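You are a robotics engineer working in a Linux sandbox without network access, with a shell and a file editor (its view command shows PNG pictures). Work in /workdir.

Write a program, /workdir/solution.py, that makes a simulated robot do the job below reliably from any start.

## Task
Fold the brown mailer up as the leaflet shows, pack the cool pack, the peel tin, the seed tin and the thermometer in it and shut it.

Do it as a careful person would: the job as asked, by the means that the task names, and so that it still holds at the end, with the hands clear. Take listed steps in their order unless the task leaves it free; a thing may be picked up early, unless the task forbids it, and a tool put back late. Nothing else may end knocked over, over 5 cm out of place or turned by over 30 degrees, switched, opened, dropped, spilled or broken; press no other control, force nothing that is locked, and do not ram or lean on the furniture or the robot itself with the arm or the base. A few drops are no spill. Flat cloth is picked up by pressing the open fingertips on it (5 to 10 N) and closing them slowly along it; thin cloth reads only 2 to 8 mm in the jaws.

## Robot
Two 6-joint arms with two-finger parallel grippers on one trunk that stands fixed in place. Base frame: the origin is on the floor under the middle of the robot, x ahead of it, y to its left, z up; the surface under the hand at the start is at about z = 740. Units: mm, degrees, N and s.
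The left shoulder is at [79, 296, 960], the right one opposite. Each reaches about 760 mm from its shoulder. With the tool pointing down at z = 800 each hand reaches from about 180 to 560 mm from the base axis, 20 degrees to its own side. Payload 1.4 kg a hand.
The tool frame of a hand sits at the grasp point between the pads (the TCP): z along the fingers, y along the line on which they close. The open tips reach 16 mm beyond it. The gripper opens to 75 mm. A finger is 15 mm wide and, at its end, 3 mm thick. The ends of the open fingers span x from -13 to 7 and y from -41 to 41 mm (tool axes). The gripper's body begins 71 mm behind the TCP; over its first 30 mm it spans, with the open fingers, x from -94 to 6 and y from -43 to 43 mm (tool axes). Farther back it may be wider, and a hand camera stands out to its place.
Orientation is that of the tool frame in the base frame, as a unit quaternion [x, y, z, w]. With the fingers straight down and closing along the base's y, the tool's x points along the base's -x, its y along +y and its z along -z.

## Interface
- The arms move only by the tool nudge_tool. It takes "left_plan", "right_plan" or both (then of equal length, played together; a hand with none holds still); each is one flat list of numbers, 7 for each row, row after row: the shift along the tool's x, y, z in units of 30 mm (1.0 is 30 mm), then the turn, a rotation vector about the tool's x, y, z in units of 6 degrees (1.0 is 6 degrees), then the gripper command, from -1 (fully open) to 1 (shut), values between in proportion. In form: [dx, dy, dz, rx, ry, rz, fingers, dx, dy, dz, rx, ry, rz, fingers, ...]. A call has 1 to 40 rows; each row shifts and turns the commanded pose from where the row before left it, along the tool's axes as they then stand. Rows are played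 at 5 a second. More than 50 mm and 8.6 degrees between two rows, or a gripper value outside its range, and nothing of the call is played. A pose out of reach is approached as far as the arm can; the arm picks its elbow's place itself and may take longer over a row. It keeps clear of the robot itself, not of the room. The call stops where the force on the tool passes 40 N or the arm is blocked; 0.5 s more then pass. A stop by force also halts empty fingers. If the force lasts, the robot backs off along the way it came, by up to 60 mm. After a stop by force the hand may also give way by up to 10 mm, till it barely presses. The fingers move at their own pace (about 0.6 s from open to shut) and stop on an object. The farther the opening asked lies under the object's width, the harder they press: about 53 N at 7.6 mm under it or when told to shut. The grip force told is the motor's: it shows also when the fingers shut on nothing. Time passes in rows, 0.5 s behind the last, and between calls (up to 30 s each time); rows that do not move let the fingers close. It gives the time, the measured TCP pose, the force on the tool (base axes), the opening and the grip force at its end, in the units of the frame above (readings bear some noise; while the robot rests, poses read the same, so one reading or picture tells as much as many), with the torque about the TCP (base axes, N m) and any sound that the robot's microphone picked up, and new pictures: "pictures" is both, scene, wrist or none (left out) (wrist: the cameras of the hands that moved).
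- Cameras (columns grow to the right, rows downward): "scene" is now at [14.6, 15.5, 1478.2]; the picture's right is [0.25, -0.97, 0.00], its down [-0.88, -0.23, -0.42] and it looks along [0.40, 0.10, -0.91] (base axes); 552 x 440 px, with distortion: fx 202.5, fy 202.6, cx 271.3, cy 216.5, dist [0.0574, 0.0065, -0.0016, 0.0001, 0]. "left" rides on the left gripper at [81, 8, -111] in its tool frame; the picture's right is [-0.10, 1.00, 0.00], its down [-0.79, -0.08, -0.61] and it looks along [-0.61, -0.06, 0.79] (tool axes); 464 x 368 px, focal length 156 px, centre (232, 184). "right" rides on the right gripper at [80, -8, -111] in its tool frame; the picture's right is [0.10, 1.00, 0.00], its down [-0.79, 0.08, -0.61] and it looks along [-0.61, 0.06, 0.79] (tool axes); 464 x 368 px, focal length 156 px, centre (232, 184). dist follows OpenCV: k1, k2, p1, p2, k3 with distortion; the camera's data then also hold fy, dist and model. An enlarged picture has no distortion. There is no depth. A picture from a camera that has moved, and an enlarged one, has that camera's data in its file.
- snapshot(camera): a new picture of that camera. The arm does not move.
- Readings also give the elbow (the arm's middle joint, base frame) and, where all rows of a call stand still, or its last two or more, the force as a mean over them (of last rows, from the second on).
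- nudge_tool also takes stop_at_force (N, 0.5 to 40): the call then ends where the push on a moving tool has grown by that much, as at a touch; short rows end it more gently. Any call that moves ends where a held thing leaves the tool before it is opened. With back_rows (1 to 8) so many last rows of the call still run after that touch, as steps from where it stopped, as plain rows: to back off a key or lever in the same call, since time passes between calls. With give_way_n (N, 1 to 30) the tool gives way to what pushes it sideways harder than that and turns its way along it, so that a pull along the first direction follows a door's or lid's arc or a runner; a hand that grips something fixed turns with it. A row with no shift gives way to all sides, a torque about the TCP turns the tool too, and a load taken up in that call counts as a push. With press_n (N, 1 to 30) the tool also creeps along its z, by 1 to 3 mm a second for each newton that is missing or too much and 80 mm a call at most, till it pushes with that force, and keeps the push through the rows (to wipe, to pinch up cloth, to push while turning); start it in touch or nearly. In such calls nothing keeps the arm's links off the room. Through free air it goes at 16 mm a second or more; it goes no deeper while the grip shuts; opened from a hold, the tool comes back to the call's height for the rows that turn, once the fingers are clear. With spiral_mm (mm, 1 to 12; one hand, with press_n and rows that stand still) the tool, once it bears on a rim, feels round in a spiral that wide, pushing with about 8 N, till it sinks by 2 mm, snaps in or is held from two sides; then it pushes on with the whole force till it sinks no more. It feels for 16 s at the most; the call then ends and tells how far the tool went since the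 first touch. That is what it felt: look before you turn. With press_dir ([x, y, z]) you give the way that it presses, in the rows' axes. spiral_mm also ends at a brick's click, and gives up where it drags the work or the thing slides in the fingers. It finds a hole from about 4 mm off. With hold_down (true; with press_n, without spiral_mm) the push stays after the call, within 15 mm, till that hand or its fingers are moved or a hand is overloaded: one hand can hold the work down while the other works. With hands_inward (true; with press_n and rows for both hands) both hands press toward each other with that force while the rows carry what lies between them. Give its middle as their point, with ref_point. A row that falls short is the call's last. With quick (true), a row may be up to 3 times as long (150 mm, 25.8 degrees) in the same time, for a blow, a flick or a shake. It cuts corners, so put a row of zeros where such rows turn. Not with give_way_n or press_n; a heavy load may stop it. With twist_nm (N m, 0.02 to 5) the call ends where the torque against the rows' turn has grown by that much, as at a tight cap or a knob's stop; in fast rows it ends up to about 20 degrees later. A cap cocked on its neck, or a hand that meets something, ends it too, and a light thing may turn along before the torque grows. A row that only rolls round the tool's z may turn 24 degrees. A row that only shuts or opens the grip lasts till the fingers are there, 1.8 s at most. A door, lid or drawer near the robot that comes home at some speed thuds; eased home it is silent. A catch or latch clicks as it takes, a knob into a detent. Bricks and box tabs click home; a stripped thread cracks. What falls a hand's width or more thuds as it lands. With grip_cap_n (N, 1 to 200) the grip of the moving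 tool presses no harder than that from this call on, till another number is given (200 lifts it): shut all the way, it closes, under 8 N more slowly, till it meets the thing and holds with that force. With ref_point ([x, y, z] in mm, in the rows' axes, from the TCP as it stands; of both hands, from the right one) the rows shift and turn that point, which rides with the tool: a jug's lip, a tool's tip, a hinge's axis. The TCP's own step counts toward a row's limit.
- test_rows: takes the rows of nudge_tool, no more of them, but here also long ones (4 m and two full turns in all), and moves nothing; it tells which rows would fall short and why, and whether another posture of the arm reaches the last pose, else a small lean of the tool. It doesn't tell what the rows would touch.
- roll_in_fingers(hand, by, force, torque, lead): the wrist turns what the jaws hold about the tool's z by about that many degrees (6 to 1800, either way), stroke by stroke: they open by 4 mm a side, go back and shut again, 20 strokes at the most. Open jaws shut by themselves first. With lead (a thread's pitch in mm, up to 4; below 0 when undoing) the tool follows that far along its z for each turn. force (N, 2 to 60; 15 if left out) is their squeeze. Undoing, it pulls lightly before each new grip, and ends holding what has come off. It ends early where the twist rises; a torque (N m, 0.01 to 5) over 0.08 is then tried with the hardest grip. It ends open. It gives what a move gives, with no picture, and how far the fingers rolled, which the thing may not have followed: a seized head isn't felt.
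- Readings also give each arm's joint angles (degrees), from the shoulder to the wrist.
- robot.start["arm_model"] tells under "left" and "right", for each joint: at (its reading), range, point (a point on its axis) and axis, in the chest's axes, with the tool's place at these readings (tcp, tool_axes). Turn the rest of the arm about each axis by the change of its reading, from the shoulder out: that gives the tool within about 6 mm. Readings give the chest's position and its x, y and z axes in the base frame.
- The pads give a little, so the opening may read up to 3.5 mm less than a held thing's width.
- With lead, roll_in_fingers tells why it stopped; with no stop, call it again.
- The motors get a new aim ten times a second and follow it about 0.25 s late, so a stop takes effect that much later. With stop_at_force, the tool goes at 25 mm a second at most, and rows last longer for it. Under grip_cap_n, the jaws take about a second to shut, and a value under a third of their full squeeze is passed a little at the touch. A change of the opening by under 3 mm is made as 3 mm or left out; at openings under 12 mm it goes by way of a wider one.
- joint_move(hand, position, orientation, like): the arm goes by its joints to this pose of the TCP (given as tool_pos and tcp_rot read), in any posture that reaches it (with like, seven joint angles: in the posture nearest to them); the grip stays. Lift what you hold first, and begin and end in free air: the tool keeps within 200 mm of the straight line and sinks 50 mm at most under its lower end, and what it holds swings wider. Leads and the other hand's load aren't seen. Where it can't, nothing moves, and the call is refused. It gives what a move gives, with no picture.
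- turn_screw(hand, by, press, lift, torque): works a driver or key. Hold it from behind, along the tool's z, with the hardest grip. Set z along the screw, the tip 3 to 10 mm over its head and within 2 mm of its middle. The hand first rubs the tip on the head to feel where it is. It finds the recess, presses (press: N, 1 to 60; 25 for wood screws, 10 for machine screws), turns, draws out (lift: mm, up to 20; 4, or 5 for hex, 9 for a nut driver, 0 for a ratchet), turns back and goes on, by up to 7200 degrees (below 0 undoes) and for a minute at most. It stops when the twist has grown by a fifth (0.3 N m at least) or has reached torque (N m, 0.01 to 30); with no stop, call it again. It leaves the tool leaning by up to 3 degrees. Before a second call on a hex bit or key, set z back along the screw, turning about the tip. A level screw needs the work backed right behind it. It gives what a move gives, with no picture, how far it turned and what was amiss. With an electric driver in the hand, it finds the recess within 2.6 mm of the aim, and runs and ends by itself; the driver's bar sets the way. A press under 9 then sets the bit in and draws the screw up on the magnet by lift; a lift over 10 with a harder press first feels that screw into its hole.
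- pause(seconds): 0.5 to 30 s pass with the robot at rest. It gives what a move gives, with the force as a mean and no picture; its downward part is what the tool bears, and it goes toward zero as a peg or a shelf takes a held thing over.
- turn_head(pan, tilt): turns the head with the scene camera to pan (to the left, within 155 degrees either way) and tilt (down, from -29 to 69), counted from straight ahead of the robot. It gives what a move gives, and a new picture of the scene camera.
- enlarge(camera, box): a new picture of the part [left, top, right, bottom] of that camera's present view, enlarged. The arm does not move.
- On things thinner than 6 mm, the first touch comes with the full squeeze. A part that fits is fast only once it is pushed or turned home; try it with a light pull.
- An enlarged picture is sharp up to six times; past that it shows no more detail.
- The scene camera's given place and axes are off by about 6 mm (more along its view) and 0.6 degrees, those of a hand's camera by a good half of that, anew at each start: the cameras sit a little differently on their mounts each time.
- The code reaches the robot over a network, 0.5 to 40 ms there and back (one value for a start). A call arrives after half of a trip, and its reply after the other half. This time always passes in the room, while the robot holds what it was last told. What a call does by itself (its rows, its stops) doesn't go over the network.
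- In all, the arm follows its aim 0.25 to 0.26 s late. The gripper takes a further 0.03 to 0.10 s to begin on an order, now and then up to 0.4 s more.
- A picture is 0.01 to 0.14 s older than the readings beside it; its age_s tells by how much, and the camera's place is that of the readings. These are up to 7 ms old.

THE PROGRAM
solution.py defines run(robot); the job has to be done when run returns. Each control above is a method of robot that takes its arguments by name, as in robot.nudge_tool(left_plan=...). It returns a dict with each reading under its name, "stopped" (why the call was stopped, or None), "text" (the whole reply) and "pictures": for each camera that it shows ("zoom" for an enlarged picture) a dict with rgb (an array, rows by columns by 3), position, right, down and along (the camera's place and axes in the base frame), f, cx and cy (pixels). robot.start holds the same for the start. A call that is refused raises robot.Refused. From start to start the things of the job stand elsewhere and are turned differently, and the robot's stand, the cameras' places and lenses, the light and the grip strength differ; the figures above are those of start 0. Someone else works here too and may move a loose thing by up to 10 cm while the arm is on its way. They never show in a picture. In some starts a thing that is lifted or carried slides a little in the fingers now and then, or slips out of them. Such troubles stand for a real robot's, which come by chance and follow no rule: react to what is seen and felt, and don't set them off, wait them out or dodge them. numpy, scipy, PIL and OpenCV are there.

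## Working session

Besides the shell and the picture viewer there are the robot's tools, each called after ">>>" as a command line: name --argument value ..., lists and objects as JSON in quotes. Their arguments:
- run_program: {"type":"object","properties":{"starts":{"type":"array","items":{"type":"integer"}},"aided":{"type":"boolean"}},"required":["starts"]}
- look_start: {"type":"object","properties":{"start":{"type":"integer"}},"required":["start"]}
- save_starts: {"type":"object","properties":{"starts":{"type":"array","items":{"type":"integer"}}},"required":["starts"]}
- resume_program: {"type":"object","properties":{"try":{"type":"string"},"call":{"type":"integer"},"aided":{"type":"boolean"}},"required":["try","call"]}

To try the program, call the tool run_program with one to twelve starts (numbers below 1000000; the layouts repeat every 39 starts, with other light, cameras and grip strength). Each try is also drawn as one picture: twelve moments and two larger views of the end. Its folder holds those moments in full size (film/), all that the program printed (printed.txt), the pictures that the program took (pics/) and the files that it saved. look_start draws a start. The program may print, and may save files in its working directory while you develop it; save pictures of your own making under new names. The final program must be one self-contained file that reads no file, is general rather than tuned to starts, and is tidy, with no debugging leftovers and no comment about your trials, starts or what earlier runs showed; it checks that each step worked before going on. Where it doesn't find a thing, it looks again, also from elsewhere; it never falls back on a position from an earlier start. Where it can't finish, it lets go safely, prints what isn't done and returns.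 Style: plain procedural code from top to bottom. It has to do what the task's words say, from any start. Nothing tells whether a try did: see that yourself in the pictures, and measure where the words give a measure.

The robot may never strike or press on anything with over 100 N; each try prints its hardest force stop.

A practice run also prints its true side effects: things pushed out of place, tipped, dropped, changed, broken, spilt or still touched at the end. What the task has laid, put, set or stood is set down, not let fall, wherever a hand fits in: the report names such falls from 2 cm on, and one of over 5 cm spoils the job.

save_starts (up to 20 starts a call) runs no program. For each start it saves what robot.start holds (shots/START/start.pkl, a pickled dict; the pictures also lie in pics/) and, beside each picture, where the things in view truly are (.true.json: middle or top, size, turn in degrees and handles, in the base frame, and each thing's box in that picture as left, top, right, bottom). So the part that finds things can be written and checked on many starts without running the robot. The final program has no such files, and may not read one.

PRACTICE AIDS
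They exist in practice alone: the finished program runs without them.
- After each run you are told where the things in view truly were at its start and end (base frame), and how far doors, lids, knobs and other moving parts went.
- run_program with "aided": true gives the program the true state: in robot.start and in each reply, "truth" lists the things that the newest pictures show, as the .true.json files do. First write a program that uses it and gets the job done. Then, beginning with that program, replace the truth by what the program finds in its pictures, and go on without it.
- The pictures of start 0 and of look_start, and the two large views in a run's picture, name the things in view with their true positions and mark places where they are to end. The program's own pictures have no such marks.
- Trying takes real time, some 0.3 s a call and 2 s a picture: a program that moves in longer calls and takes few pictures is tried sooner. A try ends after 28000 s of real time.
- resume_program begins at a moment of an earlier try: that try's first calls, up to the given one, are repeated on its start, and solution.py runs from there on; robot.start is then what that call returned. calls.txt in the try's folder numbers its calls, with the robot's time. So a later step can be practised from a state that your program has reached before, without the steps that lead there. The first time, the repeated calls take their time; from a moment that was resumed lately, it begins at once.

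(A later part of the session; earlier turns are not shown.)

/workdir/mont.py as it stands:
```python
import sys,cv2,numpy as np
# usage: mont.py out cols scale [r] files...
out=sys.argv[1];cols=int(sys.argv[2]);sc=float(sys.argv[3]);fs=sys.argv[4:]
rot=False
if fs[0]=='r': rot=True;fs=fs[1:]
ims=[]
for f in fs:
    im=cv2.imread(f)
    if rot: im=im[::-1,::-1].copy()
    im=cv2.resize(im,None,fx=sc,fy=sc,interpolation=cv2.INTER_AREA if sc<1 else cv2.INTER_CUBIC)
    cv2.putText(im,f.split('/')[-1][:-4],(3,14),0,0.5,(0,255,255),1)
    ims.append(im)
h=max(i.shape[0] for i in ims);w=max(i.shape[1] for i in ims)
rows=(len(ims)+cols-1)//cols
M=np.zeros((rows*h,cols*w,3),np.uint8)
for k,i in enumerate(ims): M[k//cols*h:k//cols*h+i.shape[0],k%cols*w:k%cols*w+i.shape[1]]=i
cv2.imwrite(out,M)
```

```bash
cd /workdir; head -40 runs/071_start24/printed.txt; ls runs/071_start24 | tr '\n' ' '
```

```text
206 look [391.   2. -90.] err [-2.8 -2.3 -0.8] tilt 0 front:88 back:77 lid:-24 tuck:19
206 MARK folding the right ears in t=350
213 peek ear [394.   4. -89.   0.] back:76 beL:-13 beR:144 front:87 feL:-14 feR:-14
218 peek ear [394.   4. -89.   0.] back:76 beL:-13 beR:84 front:80 feL:-13 feR:145
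223 look [391.   1. -90.] err [-2.8 -2.6 -0.8] tilt 0 front:80 back:75 lid:-23 feR:83/85 beR:84/84
223 MARK folding the left ears in t=396
230 peek ear [395.   4. -89.   0.] back:75 beL:144 beR:84 front:80 feL:-13 feR:84
235 peek ear [395.   4. -89.   0.] back:75 beL:84 beR:84 front:78 feL:147 feR:84
240 look [392.   2. -90.] err [-2.8 -2.3 -0.8] tilt 0 front:79 back:76 lid:-26 feL:84/86 beL:83/84
240 MARK lifting the right inner wall t=442
243 pinch -3.7 r [190.3 -15.2  -0.5] miss [ 4.5 -5.2 -1.9] F [ 1.7 -2.4 21. ] w 54.1
246 tilted 32 46.0
252 look [392.   4. -90.] err [-2.8 -2.3 -0.7] tilt 0 iR:18/18
252 MARK folding the right side wall t=469
265 peek up [395.   6. -89.   0.] back:83 beL:84 beR:90 front:86 feL:86 feR:90 iR:33 oR:90 tR:10
268 peek 170 [395.   6. -89.   0.] back:83 beL:84 beR:91 front:86 feL:86 feR:91 iR:62 oR:90 tR:34
270 peek 222 [395.   6. -89.   0.] back:83 beL:84 beR:90 front:86 feL:86 feR:90 iR:111 oR:90 tR:33
271 STOPPED stopped in row 4 (right hand): the held thing left the tool; the commanded pose 
273 shut r [ 85.8 -15.1  39.5] miss [ 0.6 -1.1 -2.5] F [-5.5  6.9 -5.2] w 10.4
274 peek shut [395.   5. -89.   0.] back:83 beL:84 beR:90 front:86 feL:86 feR:90 iR:125 oR:90 tR:49
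275 STOPPED stopped in row 7 (right hand): the held thing left the tool; the commanded pose 
276 seat r [ 87.1 -16.7  18.9] miss [ 1.9 -2.7 -5.1] F [-2.4  1.8  6.5] w 9.1
277 peek seat [395.   5. -89.   0.] back:83 beL:84 beR:90 front:86 feL:86 feR:90 iR:119 oR:90 tR:60
285 look [393.   3. -90.] err [-1.8 -2.4 -0.7] tilt 0 front:86 back:84 lid:-26 oR:49/52 tR:60/30 iR:44/71
292 peek up [396.   5. -89.   0.] back:83 beL:84 beR:84 front:86 feL:86 feR:85 iR:71 oR:52 tR:30
294 STOPPED stopped in row 7 (right hand): the force on the tool passed its limit at 40 N (t
294 FAILED folding the right side wall stopped in row 7 (right hand): the force on the tool passed its limit at 40 N (the readings are from after the stop); the commanded pose is now the measured one
302 look [393.   3. -90.] err [-2.8 -2.1 -0.7] tilt 0 front:74 back:71 lid:-25 oR:39/41 tR:66/53 iR:40/52
315 peek up [403.   7. -84.   0.] back:83 beL:84 beR:86 front:77 feL:86 feR:86 iR:44 oR:41 tR:53
318 peek 170 [403.   7. -84.   0.] back:83 beL:84 beR:86 front:77 feL:86 feR:86 iR:62 oR:5 tR:59
320 peek 222 [403.   7. -84.   0.] back:83 beL:84 beR:86 front:77 feL:86 feR:86 iR:51 oR:16 tR:53
322 shut r [ 87.2 -14.9  40.8] miss [ 2.  -0.9 -1.2] F [-2.8  1.2 -2.7] w 9.9
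323 peek shut [403.   7. -84.   0.] back:83 beL:84 beR:86 front:77 feL:86 feR:86 iR:51 oR:16 tR:53
324 seat r [ 94.4 -24.5  14.3] miss [  9.2 -10.5  -9.7] F [ 0.1 -0.1  2.3] w 9.9
325 peek seat [403.   7. -84.   0.] back:83 beL:84 beR:86 front:77 feL:86 feR:77 iR:51 oR:16 tR:53
331 look [400.   6. -85.] err [-3.3 -1.5 -1.2] tilt 0 front:78 back:82 lid:-25 oR:23/16 tR:3/51 iR:94/50
334 TILTED right 2
344 peek up [411.   9. -80.   0.] back:83 beL:84 beR:86 front:78 feL:86 feR:77 iR:51 oR:16 tR:53
347 peek 170 [411.   9. -80.   0.] back:83 beL:84 beR:86 front:79 feL:86 feR:86 iR:58 oR:7 tR:56
349 peek 222 [411.   9. -80.   0.] back:83 beL:84 beR:86 front:79 feL:86 feR:89 iR:51 oR:15 tR:53
L205_zoom.png L206_zoom.png L213_zoom.png L218_zoom.png L223_zoom.png L230_zoom.png L235_zoom.png L240_zoom.png L252_zoom.png L265_zoom.png L268_zoom.png L270_zoom.png L274_zoom.png L277_zoom.png L285_zoom.png L292_zoom.png L302_zoom.png L315_zoom.png L318_zoom.png L320_zoom.png L323_zoom.png L325_zoom.png L331_zoom.png L344_zoom.png L347_zoom.png L349_zoom.png L352_zoom.png L354_zoom.png L360_zoom.png calls.txt film film.png log.pkl pics printed.txt solution.py # notes (dev only)
```

```bash
cd /workdir && for r in 051 055 056 057 058 059; do echo == $r; cat runs/${r}_*/printed.txt | grep -v "^$" | cut -c1-200 | tail -22; done; cd runs/071_start24; python3 ../../mont.py ../../tmp/m.png 3 1 L265_zoom.png L268_zoom.png L270_zoom.png L274_zoom.png L277_zoom.png L285_zoom.png
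```

```text
== 051
242  box (393.0, 14.0, 741.0, -88.0, 0) back:85 bearL:82 fearL:86 fearR:90 front:85 innerR:112 outerR:90 topR:68
243 cap8 r [ 88.  -11.8  25.8] miss [-2.  -2.2 -3.5] ff [0. 0. 0.] F [ 2.  -5.8 13.7] w 9.1
244  box (393.0, 14.0, 741.0, -88.0, 0) back:85 bearL:82 fearL:86 fearR:90 front:85 innerR:102 outerR:90 topR:78
   NOTE 245 heard: click, click
245 down r [ 88.1 -12.5  15.1] miss [-2.1 -1.5  4.2] ff [  0.   0. -14.] F [-0.2 -1.7 10. ] w 9.4
246  box (393.0, 14.0, 741.0, -88.0, 0) back:88 bearL:82 fearL:86 fearR:90 front:88 innerR:99 outerR:90 topR:81
247 cap5 r [ 88.7 -12.3  12.3] miss [-2.7 -1.7  4. ] ff [  0.   0. -14.] F [-0.7  0.   9.3] w 9.4
248  box (393.0, 14.0, 741.0, -88.0, 0) back:88 bearL:82 fearL:86 fearR:90 front:88 innerR:99 outerR:90 topR:81
249 cap3 r [ 88.4 -12.4  11.8] miss [-2.4 -1.7  2.5] ff [  0.   0. -12.] F [-0.  -1.3  9.4] w 9.4
250  box (393.0, 14.0, 741.0, -88.0, 0) back:88 bearL:82 fearL:86 fearR:90 front:88 innerR:99 outerR:90 topR:81
251 open r [ 88.8 -14.1  18.8] miss [-2.8  0.1  0.5] ff [0. 0. 0.] F [ 0.1 -1.6 -3.9] w 30.4
252  box (393.0, 14.0, 741.0, -88.0, 0) back:88 bearL:82 fearL:86 fearR:90 front:88 innerR:99 outerR:90 topR:80
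254  box (393.0, 14.0, 741.0, -88.0, 0) back:88 bearL:82 fearL:86 fearR:90 front:88 innerR:99 outerR:90 topR:80
== 055
265 under box (394.0, 14.0, 741.0, -88.0, 0) back:88 bearL:82 fearL:86 fearR:90 front:88 innerL:20 innerR:99 outerL:2 outerR:90 topL:2 topR:80
266 up l [-66.3 -16.9 101.4] miss [-1.2  2.9 -2.6] ff [ 2.   0.  -1.8] F [-2.7 -3.4  0.9] w 0.0
267 up box (394.0, 14.0, 741.0, -88.0, 0) back:88 bearL:90 fearL:90 fearR:90 front:88 innerL:30 innerR:99 outerL:90 outerR:90 topL:8 topR:80
268 132 l [-54.  -17.4 111. ] miss [ -4.4   3.4 -10.8] ff [ 0.  0. -3.] F [-4.2 -2.2 13.1] w 52.5
269  box (394.0, 14.0, 741.0, -88.0, 0) back:88 bearL:90 fearL:90 fearR:90 front:88 innerL:30 innerR:99 outerL:90 outerR:90 topL:20 topR:80
270 155 l [-45.7 -16.7  91.2] miss [ -8.5   2.7 -11.6] ff [ 0.  0. -4.] F [-0.7 -4.   8.2] w 48.9
271  box (394.0, 14.0, 741.0, -88.0, 0) back:88 bearL:89 fearL:89 fearR:90 front:88 innerL:29 innerR:99 outerL:88 outerR:90 topL:92 topR:80
272 180 l [-44.5 -15.5  69.8] miss [-13.7   1.5  -8.3] ff [ 0.  0. -5.] F [ 1.5 -3.2  6. ] w 40.0
273  box (394.0, 14.0, 741.0, -88.0, 0) back:88 bearL:89 fearL:89 fearR:90 front:88 innerL:39 innerR:99 outerL:88 outerR:90 topL:98 topR:80
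274 205 l [-52.5 -14.6  53.4] miss [-14.4   0.6  -4.2] ff [ 0.  0. -5.] F [ 1.2 -3.3  6.8] w 25.7
275  box (394.0, 14.0, 741.0, -88.0, 0) back:88 bearL:89 fearL:89 fearR:90 front:88 innerL:49 innerR:99 outerL:89 outerR:90 topL:98 topR:80
276 230 l [-59.8 -13.1  44.8] miss [-16.7  -0.9  -3.2] ff [ 0.  0. -3.] F [ 0.5 -3.1  4.4] w 17.2
277  box (394.0, 14.0, 741.0, -88.0, 0) back:88 bearL:89 fearL:89 fearR:90 front:88 innerL:56 innerR:99 outerL:89 outerR:90 topL:99 topR:80
278 180 l [-72.7 -10.5  38.5] miss [-12.3  -3.5  -1.5] ff [0. 0. 0.] F [4.8 2.  1.1] w 0.0
279 180 box (394.0, 14.0, 741.0, -88.0, 0) back:88 bearL:89 fearL:89 fearR:90 front:88 innerL:62 innerR:99 outerL:89 outerR:90 topL:98 topR:80
27.9
280 seat l [-70.3 -11.2  25.6] miss [-14.7  -2.8   2.4] ff [  0.   0. -14.] F [ 4.4 -0.7  7.3] w 0.0
281 seat box (394.0, 14.0, 741.0, -88.0, 0) back:88 bearL:89 fearL:89 fearR:90 front:88 innerL:62 innerR:99 outerL:89 outerR:90 topL:98 topR:80
27.5
284 end box (396.0, 24.0, 741.0, -89.0, 0) back:88 bearL:85 fearL:86 front:88 innerL:35 innerR:99 outerL:50 outerR:90 topL:57 topR:80
288  box (395.0, 24.0, 741.0, -89.0, 0) bearL:85 fearL:86 front:88 innerL:35 innerR:99 outerL:50 outerR:90 topL:57 topR:80
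MARK sides 288
== 056
267 up box (394.0, 14.0, 741.0, -88.0, 0) back:88 bearL:90 fearL:90 fearR:90 front:88 innerL:31 innerR:99 outerL:90 outerR:90 topL:9 topR:80
268 open l [-60.4 -15.5  99.8] miss [ 1.3  1.5 -0.4] ff [ 0.  0. -2.] F [-0.2 -0.3  4.3] w 67.1
269  box (394.0, 14.0, 741.0, -88.0, 0) back:88 bearL:90 fearL:90 fearR:90 front:88 innerL:35 innerR:99 outerL:90 outerR:90 topL:12 topR:80
270 135 l [-62.4 -17.   90. ] miss [4.6 3.  6.9] ff [ 0.  0. -3.] F [-1.9 -0.2  3.6] w 64.0
271  box (394.0, 14.0, 741.0, -88.0, 0) back:88 bearL:90 fearL:90 fearR:90 front:88 innerL:38 innerR:99 outerL:90 outerR:90 topL:14 topR:80
272 157 l [-55.7 -15.5  78. ] miss [ 1.1  1.5 -0.1] ff [ 0.  0. -4.] F [-0.3 -0.4 -2.5] w 53.0
273  box (394.0, 14.0, 741.0, -88.0, 0) back:88 bearL:90 fearL:90 fearR:90 front:88 innerL:58 innerR:99 outerL:90 outerR:90 topL:16 topR:80
274 180 l [-58.9 -15.8  62.1] miss [ 0.7  1.8 -0.6] ff [ 0.  0. -5.] F [-2.4 -3.6  4.1] w 40.0
275  box (394.0, 14.0, 741.0, -88.0, 0) back:88 bearL:90 fearL:90 fearR:90 front:88 innerL:85 innerR:99 outerL:90 outerR:90 topL:16 topR:80
276 205 l [-69.6 -16.3  47.6] miss [2.7 2.3 1.6] ff [ 0.  0. -5.] F [-1.4 -1.3  2.4] w 28.1
277  box (394.0, 14.0, 741.0, -88.0, 0) back:88 bearL:89 fearL:89 fearR:90 front:88 innerL:123 innerR:99 outerL:86 outerR:90 topL:11 topR:80
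278 230 l [-76.  -15.8  42.8] miss [-0.5  1.8 -1.2] ff [ 0.  0. -3.] F [-2.9 -2.8  7.6] w 17.2
279  box (394.0, 14.0, 741.0, -88.0, 0) back:88 bearL:90 fearL:90 fearR:90 front:88 innerL:139 innerR:99 outerL:90 outerR:90 topL:13 topR:80
280 180 l [-82.8 -14.3  39.9] miss [-2.2  0.3 -2.9] ff [0. 0. 0.] F [ 0.9 -1.7  9.4] w 15.1
281 180 box (394.0, 14.0, 741.0, -88.0, 0) back:88 bearL:90 fearL:90 fearR:90 front:88 innerL:135 innerR:99 outerL:90 outerR:90 topL:25 topR:80
9.0
282 seat l [-84.  -14.5  25.1] miss [-1.   0.5  2.9] ff [  0.   0. -14.] F [-0.5 -0.2  8.5] w 12.5
283 seat box (394.0, 14.0, 741.0, -88.0, 0) back:88 bearL:90 fearL:90 fearR:90 front:88 innerL:126 innerR:99 outerL:90 outerR:90 topL:46 topR:80
7.6
286 end box (394.0, 14.0, 741.0, -88.0, 0) back:88 fearL:86 fearR:90 front:88 innerL:77 innerR:99 outerL:52 outerR:90 topL:20 topR:80
290  box (394.0, 14.0, 741.0, -88.0, 0) bearL:85 fearL:86 fearR:90 innerL:77 innerR:99 outerL:52 outerR:90 topL:20 topR:80
MARK sides 290
== 057
267 up box (394.0, 14.0, 741.0, -88.0, 0) back:88 bearL:90 fearL:90 fearR:90 front:88 innerL:31 innerR:99 outerL:90 outerR:90 topL:9 topR:80
268 open l [-60.5 -15.3 100.1] miss [ 1.4  1.3 -0.7] ff [ 0.  0. -2.] F [-0.3 -0.4  4.3] w 67.1
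269  box (394.0, 14.0, 741.0, -88.0, 0) back:88 bearL:90 fearL:90 fearR:90 front:88 innerL:35 innerR:99 outerL:90 outerR:90 topL:11 topR:80
270 180 l [-58.5 -16.2  61.7] miss [ 0.3  2.2 -0.2] ff [ 0.  0. -5.] F [-2.2 -2.9  3.3] w 40.0
271  box (394.0, 14.0, 741.0, -88.0, 0) back:88 bearL:90 fearL:90 fearR:90 front:88 innerL:75 innerR:99 outerL:90 outerR:90 topL:26 topR:80
272 230 l [-73.6 -15.8  38. ] miss [-0.3  1.8  0.5] ff [ 0.  0. -4.] F [-1.1 -1.8  1.9] w 19.5
273  box (394.0, 14.0, 741.0, -88.0, 0) back:88 bearL:90 fearL:90 fearR:90 front:88 innerL:135 innerR:99 outerL:90 outerR:90 topL:20 topR:80
274 shut l [-81.9 -13.6  39.1] miss [-3.1 -0.4 -0.1] ff [0. 0. 0.] F [ 4.6  4.7 -7. ] w 15.6
275  box (394.0, 14.0, 741.0, -88.0, 0) back:88 bearL:90 fearL:90 fearR:90 front:88 innerL:134 innerR:99 outerL:90 outerR:90 topL:25 topR:80
12.1
276 seat l [-85.3 -15.5  27.2] miss [0.3 1.5 5.8] ff [  0.   0. -18.] F [-0.2 -3.1 11.7] w 10.7
277 seat box (394.0, 14.0, 741.0, -88.0, 0) back:88 bearL:90 fearL:90 fearR:90 front:88 innerL:125 innerR:99 outerL:90 outerR:90 topL:49 topR:80
14.2
278 seat l [-86.  -15.4  22.7] miss [1.  1.4 4.3] ff [  0.   0. -18.] F [ 2.4  1.9 13.2] w 8.6
279 seat box (394.0, 14.0, 741.0, -88.0, 0) back:88 bearL:90 fearL:90 fearR:90 front:88 innerL:121 innerR:99 outerL:90 outerR:90 topL:58 topR:80
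28.0
280 seat l [-87.7 -16.7  19.7] miss [2.7 2.7 1.3] ff [  0.   0. -18.] F [-0.  -3.1 27.7] w 8.6
281 seat box (394.0, 14.0, 741.0, -88.0, 0) back:88 bearL:90 fearL:90 fearR:90 front:88 innerL:120 innerR:99 outerL:90 outerR:90 topL:60 topR:80
27.5
284 end box (394.0, 14.0, 741.0, -88.0, 0) back:88 bearL:85 fearL:86 fearR:90 front:88 innerL:76 innerR:99 outerL:52 outerR:90 topL:30 topR:80
288  box (394.0, 14.0, 741.0, -88.0, 0) bearL:85 fearL:86 front:88 innerL:76 innerR:99 outerL:52 outerR:90 topL:30 topR:80
MARK sides 288
== 058
316 down r [-43.  -23.6  18.2] miss [-3.   3.6 -0.8] ff [0. 0. 0.] F [ 3.5 -3.9  7.6] w 43.7
317 open r [-45.7 -23.6  18.6] miss [-0.3  3.6 -1.2] ff [0. 0. 0.] F [ 2.1 -0.9  6.7] w 52.8
   holds 59.3 60
325 down r [-6.9  1.1 18.4] miss [ 4.9  0.9 -4.6] ff [0. 0. 0.] F [ 0.9 -3.2 10.1] w 59.3
326 open r [-8.3  0.3 19.7] miss [ 6.3  1.7 -5.9] ff [0. 0. 0.] F [-4.2  3.3  0.1] w 67.3
329  box (395.0, 17.0, 741.0, -89.0, 0) bearL:90 fearL:90 innerL:100 innerR:99 outerL:90 outerR:90 topL:79 topR:80
MARK packed 329
332 front l [-54.8 -59.   41.1] miss [-0.2  1.5  0.9] ff [0. 0. 0.] F [-0.6 -1.8  2. ] w 2.6
334 lid box (392.0, 17.0, 742.0, -89.0, 0) bearL:90 fearL:90 front:90 innerL:100 lid:21 outerL:90 topL:79 topR:83 wingR:21
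336 lid box (392.0, 17.0, 741.0, -89.0, 0) bearL:90 fearL:90 front:90 innerL:100 lid:4 outerL:90 topL:79 topR:83 tuck:18 wingR:10
337 100 r [ 85.6  19.8 109.7] miss [ -6.9 -17.9  -2.3] ff [0. 0. 0.] F [9.3 2.8 4.6] w 49.7
338 100 box (391.0, 18.0, 742.0, -88.0, 1) bearL:90 fearL:90 front:91 innerL:100 outerL:90 outerR:90 topL:79 topR:87 wingR:20
339 160 r [ 49.4  32.5 114.5] miss [-3.6 -8.5 -0.7] ff [0. 0. 0.] F [ 5.8 -0.   4. ] w 16.9
340 160 box (390.0, 18.0, 742.0, -88.0, 1) bearL:90 fearL:90 front:91 innerL:100 innerR:91 lid:26 outerL:90 topL:79 topR:88 wingR:26
345 100 l [-80.7   2.1 107.4] miss [ 2.  -0.2 -0. ] ff [0. 0. 0.] F [-1.9  1.3  3. ] w 49.4
346 100 box (370.0, 22.0, 741.0, -99.0, 0) back:91 bearL:90 innerL:100 lid:11 outerL:90 topL:79 topR:88 tuck:17 wingL:2 wingR:11
347 160 l [-46.6  22.3 112.4] miss [0.8 1.7 1.4] ff [0. 0. 0.] F [-2.4 -3.2  3.6] w 16.9
348 160 box (362.0, 17.0, 741.0, -96.0, 0) back:91 bearL:90 innerL:100 lid:10 outerL:90 topL:79 topR:88 tuck:18 wingL:2 wingR:11
350 held box (363.0, 17.0, 741.0, -96.0, 0) back:91 bearL:90 innerL:100 lid:10 outerL:90 topL:79 topR:88 tuck:18 wingL:2 wingR:12
352 wings box (326.0, 19.0, 741.0, -116.0, 0) bearL:90 fearL:90 innerL:100 lid:4 outerL:90 outerR:90 topL:79 topR:88 wingR:11
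354  box (326.0, 19.0, 741.0, -116.0, 0) bearL:90 fearL:90 innerL:100 innerR:91 outerL:90 outerR:90 topL:79 topR:88 wingR:11
MARK wings 354
== 059
333 top l [-19.2 109.8 172.8] miss [ 1.2 -2.   0.8] ff [0. 0. 0.] F [-1.  -8.2 -0.3] w 2.1
334 top box (396.0, 17.0, 742.0, -89.0, 0) back:89 bearL:90 innerL:100 lid:-26 outerL:90 topL:79 topR:80 tuck:20
335 work l [-22.1  16.3 176.7] miss [ 4.1 -4.1 -1. ] ff [  0.    4.6 -13.2] F [0.6 3.9 6.9] w 2.1
336 work box (344.0, 17.0, 741.0, -89.0, 0) back:91 bearL:90 innerL:100 lid:-12 outerL:90 topL:79 topR:80 tuck:50
338 100 r [ 82.7   5.6 105.6] miss [-4.  -6.6  0.8] ff [0. 0. 0.] F [4.5 1.4 3.2] w 50.4
339 100 box (342.0, 19.0, 741.0, -86.0, 0) back:91 front:89 innerR:99 lid:-17 outerR:90 topL:79 topR:80 tuck:55 wingR:74
340 160 r [ 46.5  16.9 111.4] miss [-0.6  3.8  2.5] ff [0. 0. 0.] F [ 3.8 -4.5  2.3] w 17.4
341 160 box (342.0, 19.0, 741.0, -86.0, 0) back:91 front:89 innerR:99 lid:-17 outerR:90 topL:79 topR:80 tuck:55 wingR:136
343 held box (342.0, 19.0, 741.0, -86.0, 0) back:91 front:89 innerR:99 lid:-17 outerR:90 topL:79 topR:80 tuck:55 wingR:137
349 wing box (329.0, 16.0, 741.0, -88.0, 0) bearL:90 fearL:90 innerL:100 innerR:99 outerL:90 outerR:90 topL:79 topR:80 wingR:81
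MARK wingR 349
352 top r [ 18.6  72.9 178.8] miss [-0.6  0.6 -0.1] ff [0. 0. 0.] F [ 1.4 -1.2  1.9] w 0.0
353 top box (329.0, 17.0, 741.0, -87.0, 0) back:90 fearR:90 innerR:99 lid:-27 outerR:90 topL:79 topR:80 tuck:28 wingR:81
354 work r [ 35.3  -6.1 116.9] miss [-17.3  12.9  51.7] ff [ -0.    4.6 -13.2] F [0.2 0.8 4. ] w 0.0
355 work box (329.0, 17.0, 741.0, -87.0, 0) back:90 front:90 innerL:100 innerR:99 lid:-27 outerR:90 topL:79 topR:80 tuck:28 wingR:81
357 100 l [-79.3  -3.1 104.5] miss [0.6 2.  1.9] ff [0. 0. 0.] F [-1.7 -3.7  2.3] w 50.4
358 100 box (329.0, 17.0, 741.0, -87.0, 0) bearL:90 fearL:90 innerL:100 innerR:99 lid:-27 outerL:90 topL:79 topR:80 wingR:81
359 160 l [-46.   19.4 112.1] miss [0.1 1.4 1.8] ff [0. 0. 0.] F [-2.6 -2.6  2.4] w 17.4
360 160 box (329.0, 17.0, 741.0, -87.0, 0) bearL:90 innerL:100 innerR:99 lid:-27 outerL:90 outerR:90 topL:79 topR:80 wingR:81
362 held box (329.0, 17.0, 741.0, -87.0, 0) bearL:90 innerL:100 innerR:99 lid:-27 outerL:90 outerR:90 topL:79 topR:80 wingR:81
368 wing box (329.0, 17.0, 741.0, -87.0, 0) bearL:90 fearL:90 innerL:100 innerR:99 outerL:90 outerR:90 topL:79 topR:80 wingR:81
MARK wings 368
```

View /workdir/tmp/m.png

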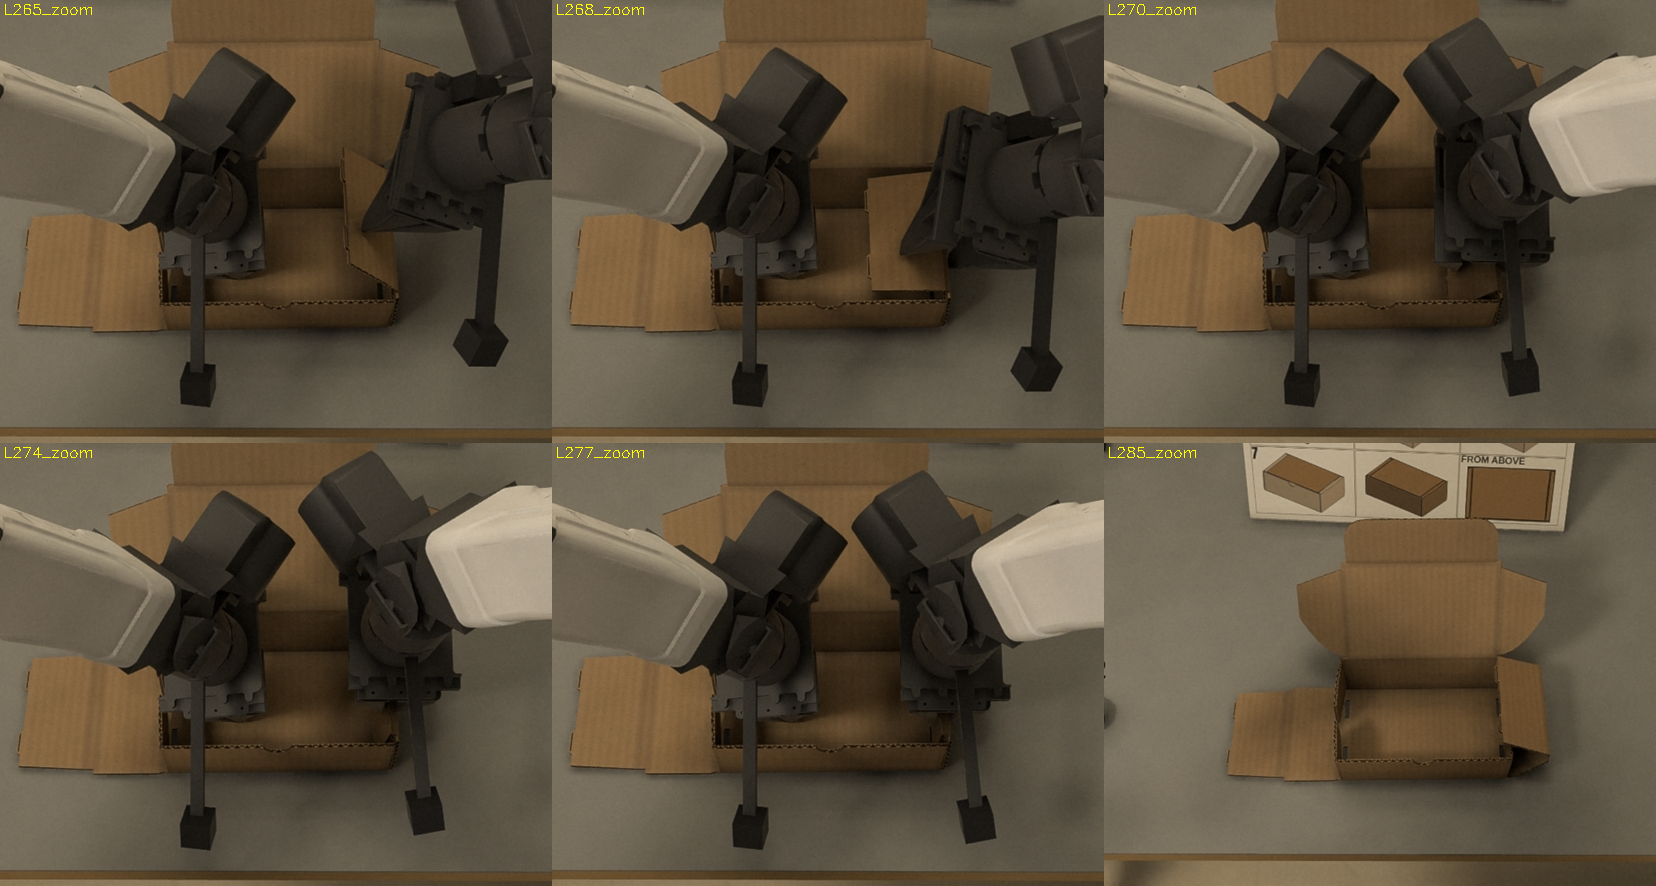

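```bash
cd /workdir && for r in 048 049 050 058; do echo == $r; cat runs/${r}_*/printed.txt | grep -v "^$" | sed -E 's/box \([^)]*\)//; s/(bear|fear)[LR]:[0-9]+ //g' | cut -c1-170 | head -34; done; grep -n "def roll" -A45 runs/058_*/solution.py | head -80
```

```text
== 048
99   back:140 bearL:-8 bearR:-8 front:21 lid:-32 wingR:-7
100 lean45 l [19.3 13.9 31.6] miss [ 2.7  6.9 -4.4] ff [  0.  -12.3 -18.2] F [ 1.6 11.1 14.2] w 0.0
101   back:143 bearL:-16 bearR:-16 front:21 lid:-37 tuck:19 wingR:-6
102 28 l [18.6 13.1 28.2] miss [ 3.4  6.9 -2.3] ff [  0.  -14.8 -23.7] F [ 3.4 12.7 19.5] w 0.0
103   back:146 bearL:-24 bearR:-24 front:21 lid:-42 tuck:19 wingR:-6
105 free l [18.6 10.1 26.9] miss [ 3.4  9.8 -0.9] ff [  0.  -14.8 -23.7] F [ 2.   5.9 16.7] w 0.0
106   back:149 bearL:-30 bearR:-30 front:21 lid:-49 tuck:12
107 30 l [17.9  8.  26. ] miss [ 4.1 11.1 -1.4] ff [  0. -15. -26.] F [-0.9  6.2 19.2] w 0.0
108   back:149 bearL:-31 bearR:-31 front:21 lid:-51 tuck:12
110   back:150 bearL:-36 bearR:-36 front:21 lid:-52 tuck:12
112   back:85 bearL:-18 bearR:-18 front:21 lid:-27 tuck:17
114   back:85 bearR:-18 front:21 lid:-27 tuck:17
MARK back 114
119 hold l [-0.9 12.9  1.4] miss [ 0.9 -0.9  1.4] ff [  0.   0. -16.] F [-1.6  2.1 20.9] w 0.0
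120 under r [  -0.8 -103.7   10. ] miss [0.8 1.2 0. ] ff [0. 0. 0.] F [ 4.1 -3.2 -3.8] w 0.0
121 under  back:83 bearL:-18 bearR:-18 front:22 lid:-25
122 peak r [ -4.2 -22.3  26.7] miss [4.2 0.8 1.9] ff [ -0.    9.4 -12.9] F [  1.4 -13.4  12.4] w 0.0
124 peak  back:83 bearL:-18 bearR:-18 fearL:-26 fearR:-26 front:146 lid:-25
128   back:83 bearL:-18 bearR:-18 fearL:-11 fearR:-11 front:86 lid:-25 tuck:18
MARK front 128
== 049
129   back:83 bearL:-18 bearR:-18 fearL:-11 fearR:-11 front:86 lid:-25 tuck:18
   grip 2.1
137   back:79 bearL:-18 bearR:-18 fearL:-11 fearR:-11 front:86 lid:-25
139   bearL:-18 bearR:-18 fearL:-11 fearR:-11
MARK turned 139
142 hold l [-32.9 -14.2   0. ] miss [2.9 2.2 2.8] ff [  0.   0. -14.] F [-1.3 -1.3 21.7] w 0.0
145 100  back:85 bearL:-18 fearL:-11 fearR:-11 front:86
146 ear r [52.5 25.9 23. ] miss [ 6.6  5.7 -3. ] ff [-4.5 -0.   0. ] F [0.7 1.5 0.5] w 0.0
148 peak  back:77 bearL:-18 fearL:-11 fearR:-11 front:86 lid:-25
150 rel  back:76 bearL:-18 fearL:-11 fearR:-11 front:86
153 100  back:76 bearL:-18 fearL:-11 front:87 lid:-25
154 ear r [ 55.7 -30.4  22.2] miss [ 3.4  1.6 -2.2] ff [-4.5  0.   0. ] F [-0.2  2.7 -1.3] w 0.0
156 peak  back:76 bearL:-18 fearL:-11 front:78 lid:-25
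158 rel  back:76 bearL:-18 fearL:-11 front:78 lid:-25
162   bearL:-18 fearL:-11 fearR:85
MARK ears 162
167 hold r [ 33.  -15.8   0.9] miss [-3.   3.8  2.9] ff [  0.   0. -14.] F [ 4.4 -4.5 21.5] w 0.0
170 100  back:86 fearL:-11 front:78
171 ear l [-54.1  26.5  22.3] miss [-5.   6.5 -2.3] ff [ 4.5 -0.   0. ] F [-0.2  0.5 -1.3] w 0.0
173 peak  back:77 fearL:-11 front:78
175 rel  back:77 fearL:-11 front:78
178 100  back:77 front:88 lid:-25
179 ear l [-57.3 -33.2  22.5] miss [-1.8  1.4 -2.5] ff [4.5 0.  0. ] F [-0.6  2.3 -2.9] w 0.0
181 peak  back:77 front:76 lid:-25
183 rel  back:77 front:76
187   fearR:85
MARK ears 187
   shut 57.2 22.5
   tilt 7 56.9 20.1
   tilt 19.2 50.4 20.1
   tilt 32 45.0 15.6
195 pinched  back:77 front:76 innerR:39 lid:-25
200   innerR:17
MARK pinch 200
== 050
240   back:85 front:85 innerR:76 outerR:90 topR:88
241 cap8 r [ 77.8 -11.7  24.3] miss [ 3.1 -2.3  0.2] ff [ 0.  0. -8.] F [-2.2 -0.5  8.7] w 20.0
242   back:85 front:85 innerR:76 outerR:89 topR:88
243 down r [ 78.  -12.4  20.5] miss [ 5.9 -1.6  1.1] ff [  0.   0. -14.] F [-0.2 -3.6 13.6] w 20.3
244   back:85 front:85 innerR:76 outerR:89 topR:88
245 down r [ 77.8 -12.7  16.8] miss [ 6.1 -1.3  1.7] ff [  0.   0. -18.] F [ 0.3 -2.9 19.3] w 20.8
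246   back:85 front:85 innerR:76 outerR:89 topR:88
248 cap20 r [ 77.8 -12.8  16.7] miss [ 6.1 -1.2  1.8] ff [  0.   0. -18.] F [ 1.8 -3.4 20.5] w 20.5
249   back:85 front:85 innerR:78 outerR:89 topR:87
251 open r [ 79.6 -11.4  22.7] miss [ 4.3 -2.6  0.9] ff [0. 0. 0.] F [-0.4  0.5  0.4] w 29.9
252   back:85 front:85 innerR:93 outerR:89 topR:71
== 058
262   back:88 front:88 innerR:99 lid:-25 outerR:90 topR:80
264 under l [-198.9  -17.5   10.6] miss [1.7 3.5 0.4] ff [0. 0. 0.] F [-1.   0.7 -3.6] w 0.0
265 under  back:88 front:88 innerL:20 innerR:99 outerL:2 outerR:90 topL:2 topR:80
266 up l [-64.8 -15.5 100.6] miss [-2.7  1.5 -1.9] ff [ 2.   0.  -1.8] F [-3.4 -4.9  1.5] w 0.0
267 up  back:88 front:88 innerL:31 innerR:99 outerL:90 outerR:90 topL:9 topR:80
268 open l [-59.7 -15.  100. ] miss [ 0.6  1.  -0.6] ff [ 0.  0. -2.] F [-0.1 -0.3  4.4] w 66.8
269   back:88 front:88 innerL:36 innerR:99 outerL:90 outerR:90 topL:12 topR:80
270 170 l [-58.1 -15.6  67.8] miss [1.3 1.6 0.2] ff [ 0.  0. -5.] F [-0.5  0.4 -0.5] w 43.7
271   back:88 front:88 innerL:58 innerR:99 outerL:90 outerR:90 topL:31 topR:80
272 222 l [-60.6 -15.4  31.5] miss [ 0.8  1.4 -0.1] ff [ 0.  0. -3.] F [-2.  -2.1  1.8] w 32.5
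273   back:88 front:88 innerL:66 innerR:99 outerL:89 outerR:90 topL:77 topR:80
STOPPED 274 stopped in row 4 (left hand): the held thing left the tool; the commanded pose is now the 
274 240 l [-81.9 -15.1  39.7] miss [0. 0. 0.] ff [0. 0. 0.] F [ 0.9  0.9 -0.5] w 13.8
275   back:88 front:88 innerL:102 innerR:99 outerL:89 outerR:90 topL:68 topR:80
276 shut l [-85.7 -14.5  41.1] miss [0.7 0.5 0.9] ff [0. 0. 0.] F [ 0.9 -0.8 -6.8] w 8.6
277   back:88 front:88 innerL:112 innerR:99 outerL:90 outerR:90 topL:68 topR:80
28.6
278 seat l [-88.9 -18.2  34.2] miss [3.9 4.2 1.8] ff [  0.   0. -18.] F [ 0.5 -2.6 26.8] w 8.6
279 seat  back:88 front:88 innerL:111 innerR:99 outerL:90 outerR:90 topL:69 topR:80
28.5
280 seat l [-90.  -19.7  30.6] miss [ 5.   5.7 -0.6] ff [  0.   0. -18.] F [-0.6 -5.  35.5] w 8.8
281 seat  back:88 front:88 innerL:109 innerR:99 outerL:90 outerR:90 topL:72 topR:80
29.1
STOPPED 282 stopped in row 4 (left hand): the force on the tool passed its limit at 42 N (the readings
   NOTE 282 heard: click, click
282 seat l [-86.6 -15.   35.2] miss [0. 0. 0.] ff [0. 0. 0.] F [-1.  -2.9 15.1] w 9.1
283 seat  back:89 front:89 innerL:100 innerR:99 outerL:90 outerR:90 topL:80 topR:80
30.3
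286 end  back:89 front:89 innerL:100 innerR:99 outerL:90 outerR:90 topL:80 topR:80
292   front:89 innerL:100 innerR:99 outerL:90 outerR:90 topL:80 topR:80
MARK sides 292
   holds 49.7 50
298 down l [41.8  2.  17.5] miss [2.2 2.  0.2] ff [0. 0. 0.] F [ 0.9 -0.5  6.5] w 49.7
299 open l [45.3  2.8 18.3] miss [-1.3  1.2 -0.6] ff [0. 0. 0.] F [-5.5 -4.9  4.6] w 56.7
592:    def roll(b, d, lean, f, off=0):
593-        r, z = d * cs(b), 61.5 + d * sn(b)
594-        return tip(r, z, lean, (0, -f), (off + 1 - r) / cs(lean), 0)
595-    drive(**{hand: roll(132, 51, 32, 2, 22)}, mm=6, settle=1); sh('open', hand); peek()
596-    drive(**{hand: [roll(*a) for a in ((135, 50, 55, 3), (153, 43, 44, 4), (170, 37, 32, 5))]}, mm=6, deg=4); sh('170', hand); peek()
597-    drive(**{hand: [roll(*a) for a in ((195, 41, 18, 4), (222, 45, 4, 3))]}, mm=6, deg=4); sh('222', hand); peek()
598-    drive(**{hand: [roll(*a) for a in ((229, 33, 0, 0), (240, 25, 0, 0))]}, mm=5, deg=4); sh('240', hand); peek()
599-    drive(**{hand: dict(tip(-8.2, 42, 0, w=9.6, side=0), w=7.5)}, settle=3); sh('shut', hand); peek(); print(G['r'][hand + '_finger_force'])
600-    for i in range(3):
601-        drive(**{hand: dict(moved(stay(hand), shift(-6 * UP)), F=-18 * UP)}, mm=2, settle=1); sh('seat', hand); peek('seat'); print(G['r'][hand + '_finger_force'])
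602-    drive(**{hand: dict(back_off(stay(hand), 0, 3), w=30)}, settle=2, grip_cap_n=200)
603-    drive(**{hand: back_off(stay(hand), 0, 80)}); look('end')
604-def straighten(s, e):
605-    """Pushes a long wall upright again by its end."""
606-    hand = side_hand(s); yaw = -8 if e > 0 else 20
607-    R = axes([-s * sn(60) * cs(yaw), sn(60) * sn(yaw), -cs(60)], x=[0, -1, 0])
608-    g = lambda u, off, z=34, f=0: goal(R, [u * s, (56.5 + 8 + off) * e, z], TIP, [0, -f * e, 0])
609-    travel(**{hand: g(150, 20, 55)})
610-    drive(**{hand: [g(120, 20), g(83, 20), g(83, -3, f=2)]}, mm=12, settle=1); sh('push', hand); peek('push')
611-    drive(**{hand: [g(83, 12), g(150, 12, 55)]}, mm=20); look('straight')
612-
613-def jaws(xy, toward, lean, w, z=0, tilt=0):
614-    R = rot([cs(toward), sn(toward), 0], tilt) @ aim(lean, toward)
615-    return world(R, [*xy, 11 + z], (-2, 0, 9), w=w)
616-def pick(hand, xy, toward, lean, size):
617-    g = lambda z, w: moved(jaws(xy, toward, lean, w, z), shift(TABLE * UP))
618-    travel(**{hand: g(90, 75)})
619-    drive(**{hand: [g(25, 75), g(0, 75)]}, mm=15)
620-    drive(**{hand: g(0, 0)}, settle=5, grip_cap_n=25); print('   holds', width(hand), size)
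621-    drive(**{hand: g(100, 0)})
622-def pack(hand, spot, toward, lean, size, tilt):
623-    g = lambda z, w: moved(jaws(spot, toward, lean, w, THICK + z + size / 2 * abs(sn(tilt)), tilt), G['B'])
624-    travel(**{hand: [home(hand, 0), g(100, 0)]})
625-    drive(**{hand: [g(25, 0), g(0, 0)]}, mm=12, settle=1); sh('down', hand)
626-    drive(**{hand: g(0, size + 7)}, settle=2, grip_cap_n=200); sh('open', hand)
627-    drive(**{hand: [back_off(stay(hand), 30), g(100, size + 7)]}, mm=20)
628-def on_lid(s, lid, a, w, r=40, off=0, lean=70, yaw=5):
629-    """The side's hand at the lid, its front fingertip on the wing when that is folded by a."""
630-    R = axes([-s * sn(lean) * cs(yaw), -cs(lean), -sn(lean) * sn(yaw)], x=[0, -1, 0]); o = 3.5 + off
631-    p = [s * (82.2 + r * cs(a) + o * sn(a)), 176, 1.4 + r * sn(a) - o * cs(a)]
632-    return moved(world(R, p, (0, (w / 2 + 1.5) * np.sign(R[2, 1]), 16), w=w), G['B'] @ frames(dict(back=G['ang']['back'], lid=lid))['lid'])
633-def fold_wings():
634-    lid = G['ang']['lid']
635-    g = lambda z, w: goal(aim(35, 0), [-55, -57.5, z], w=w)
636-    travel(left=g(100, 40), right=on_lid(1, lid, 0, 40, 80, 14, yaw=25))
637-    drive(left=g(42, 40), mm=20)
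```

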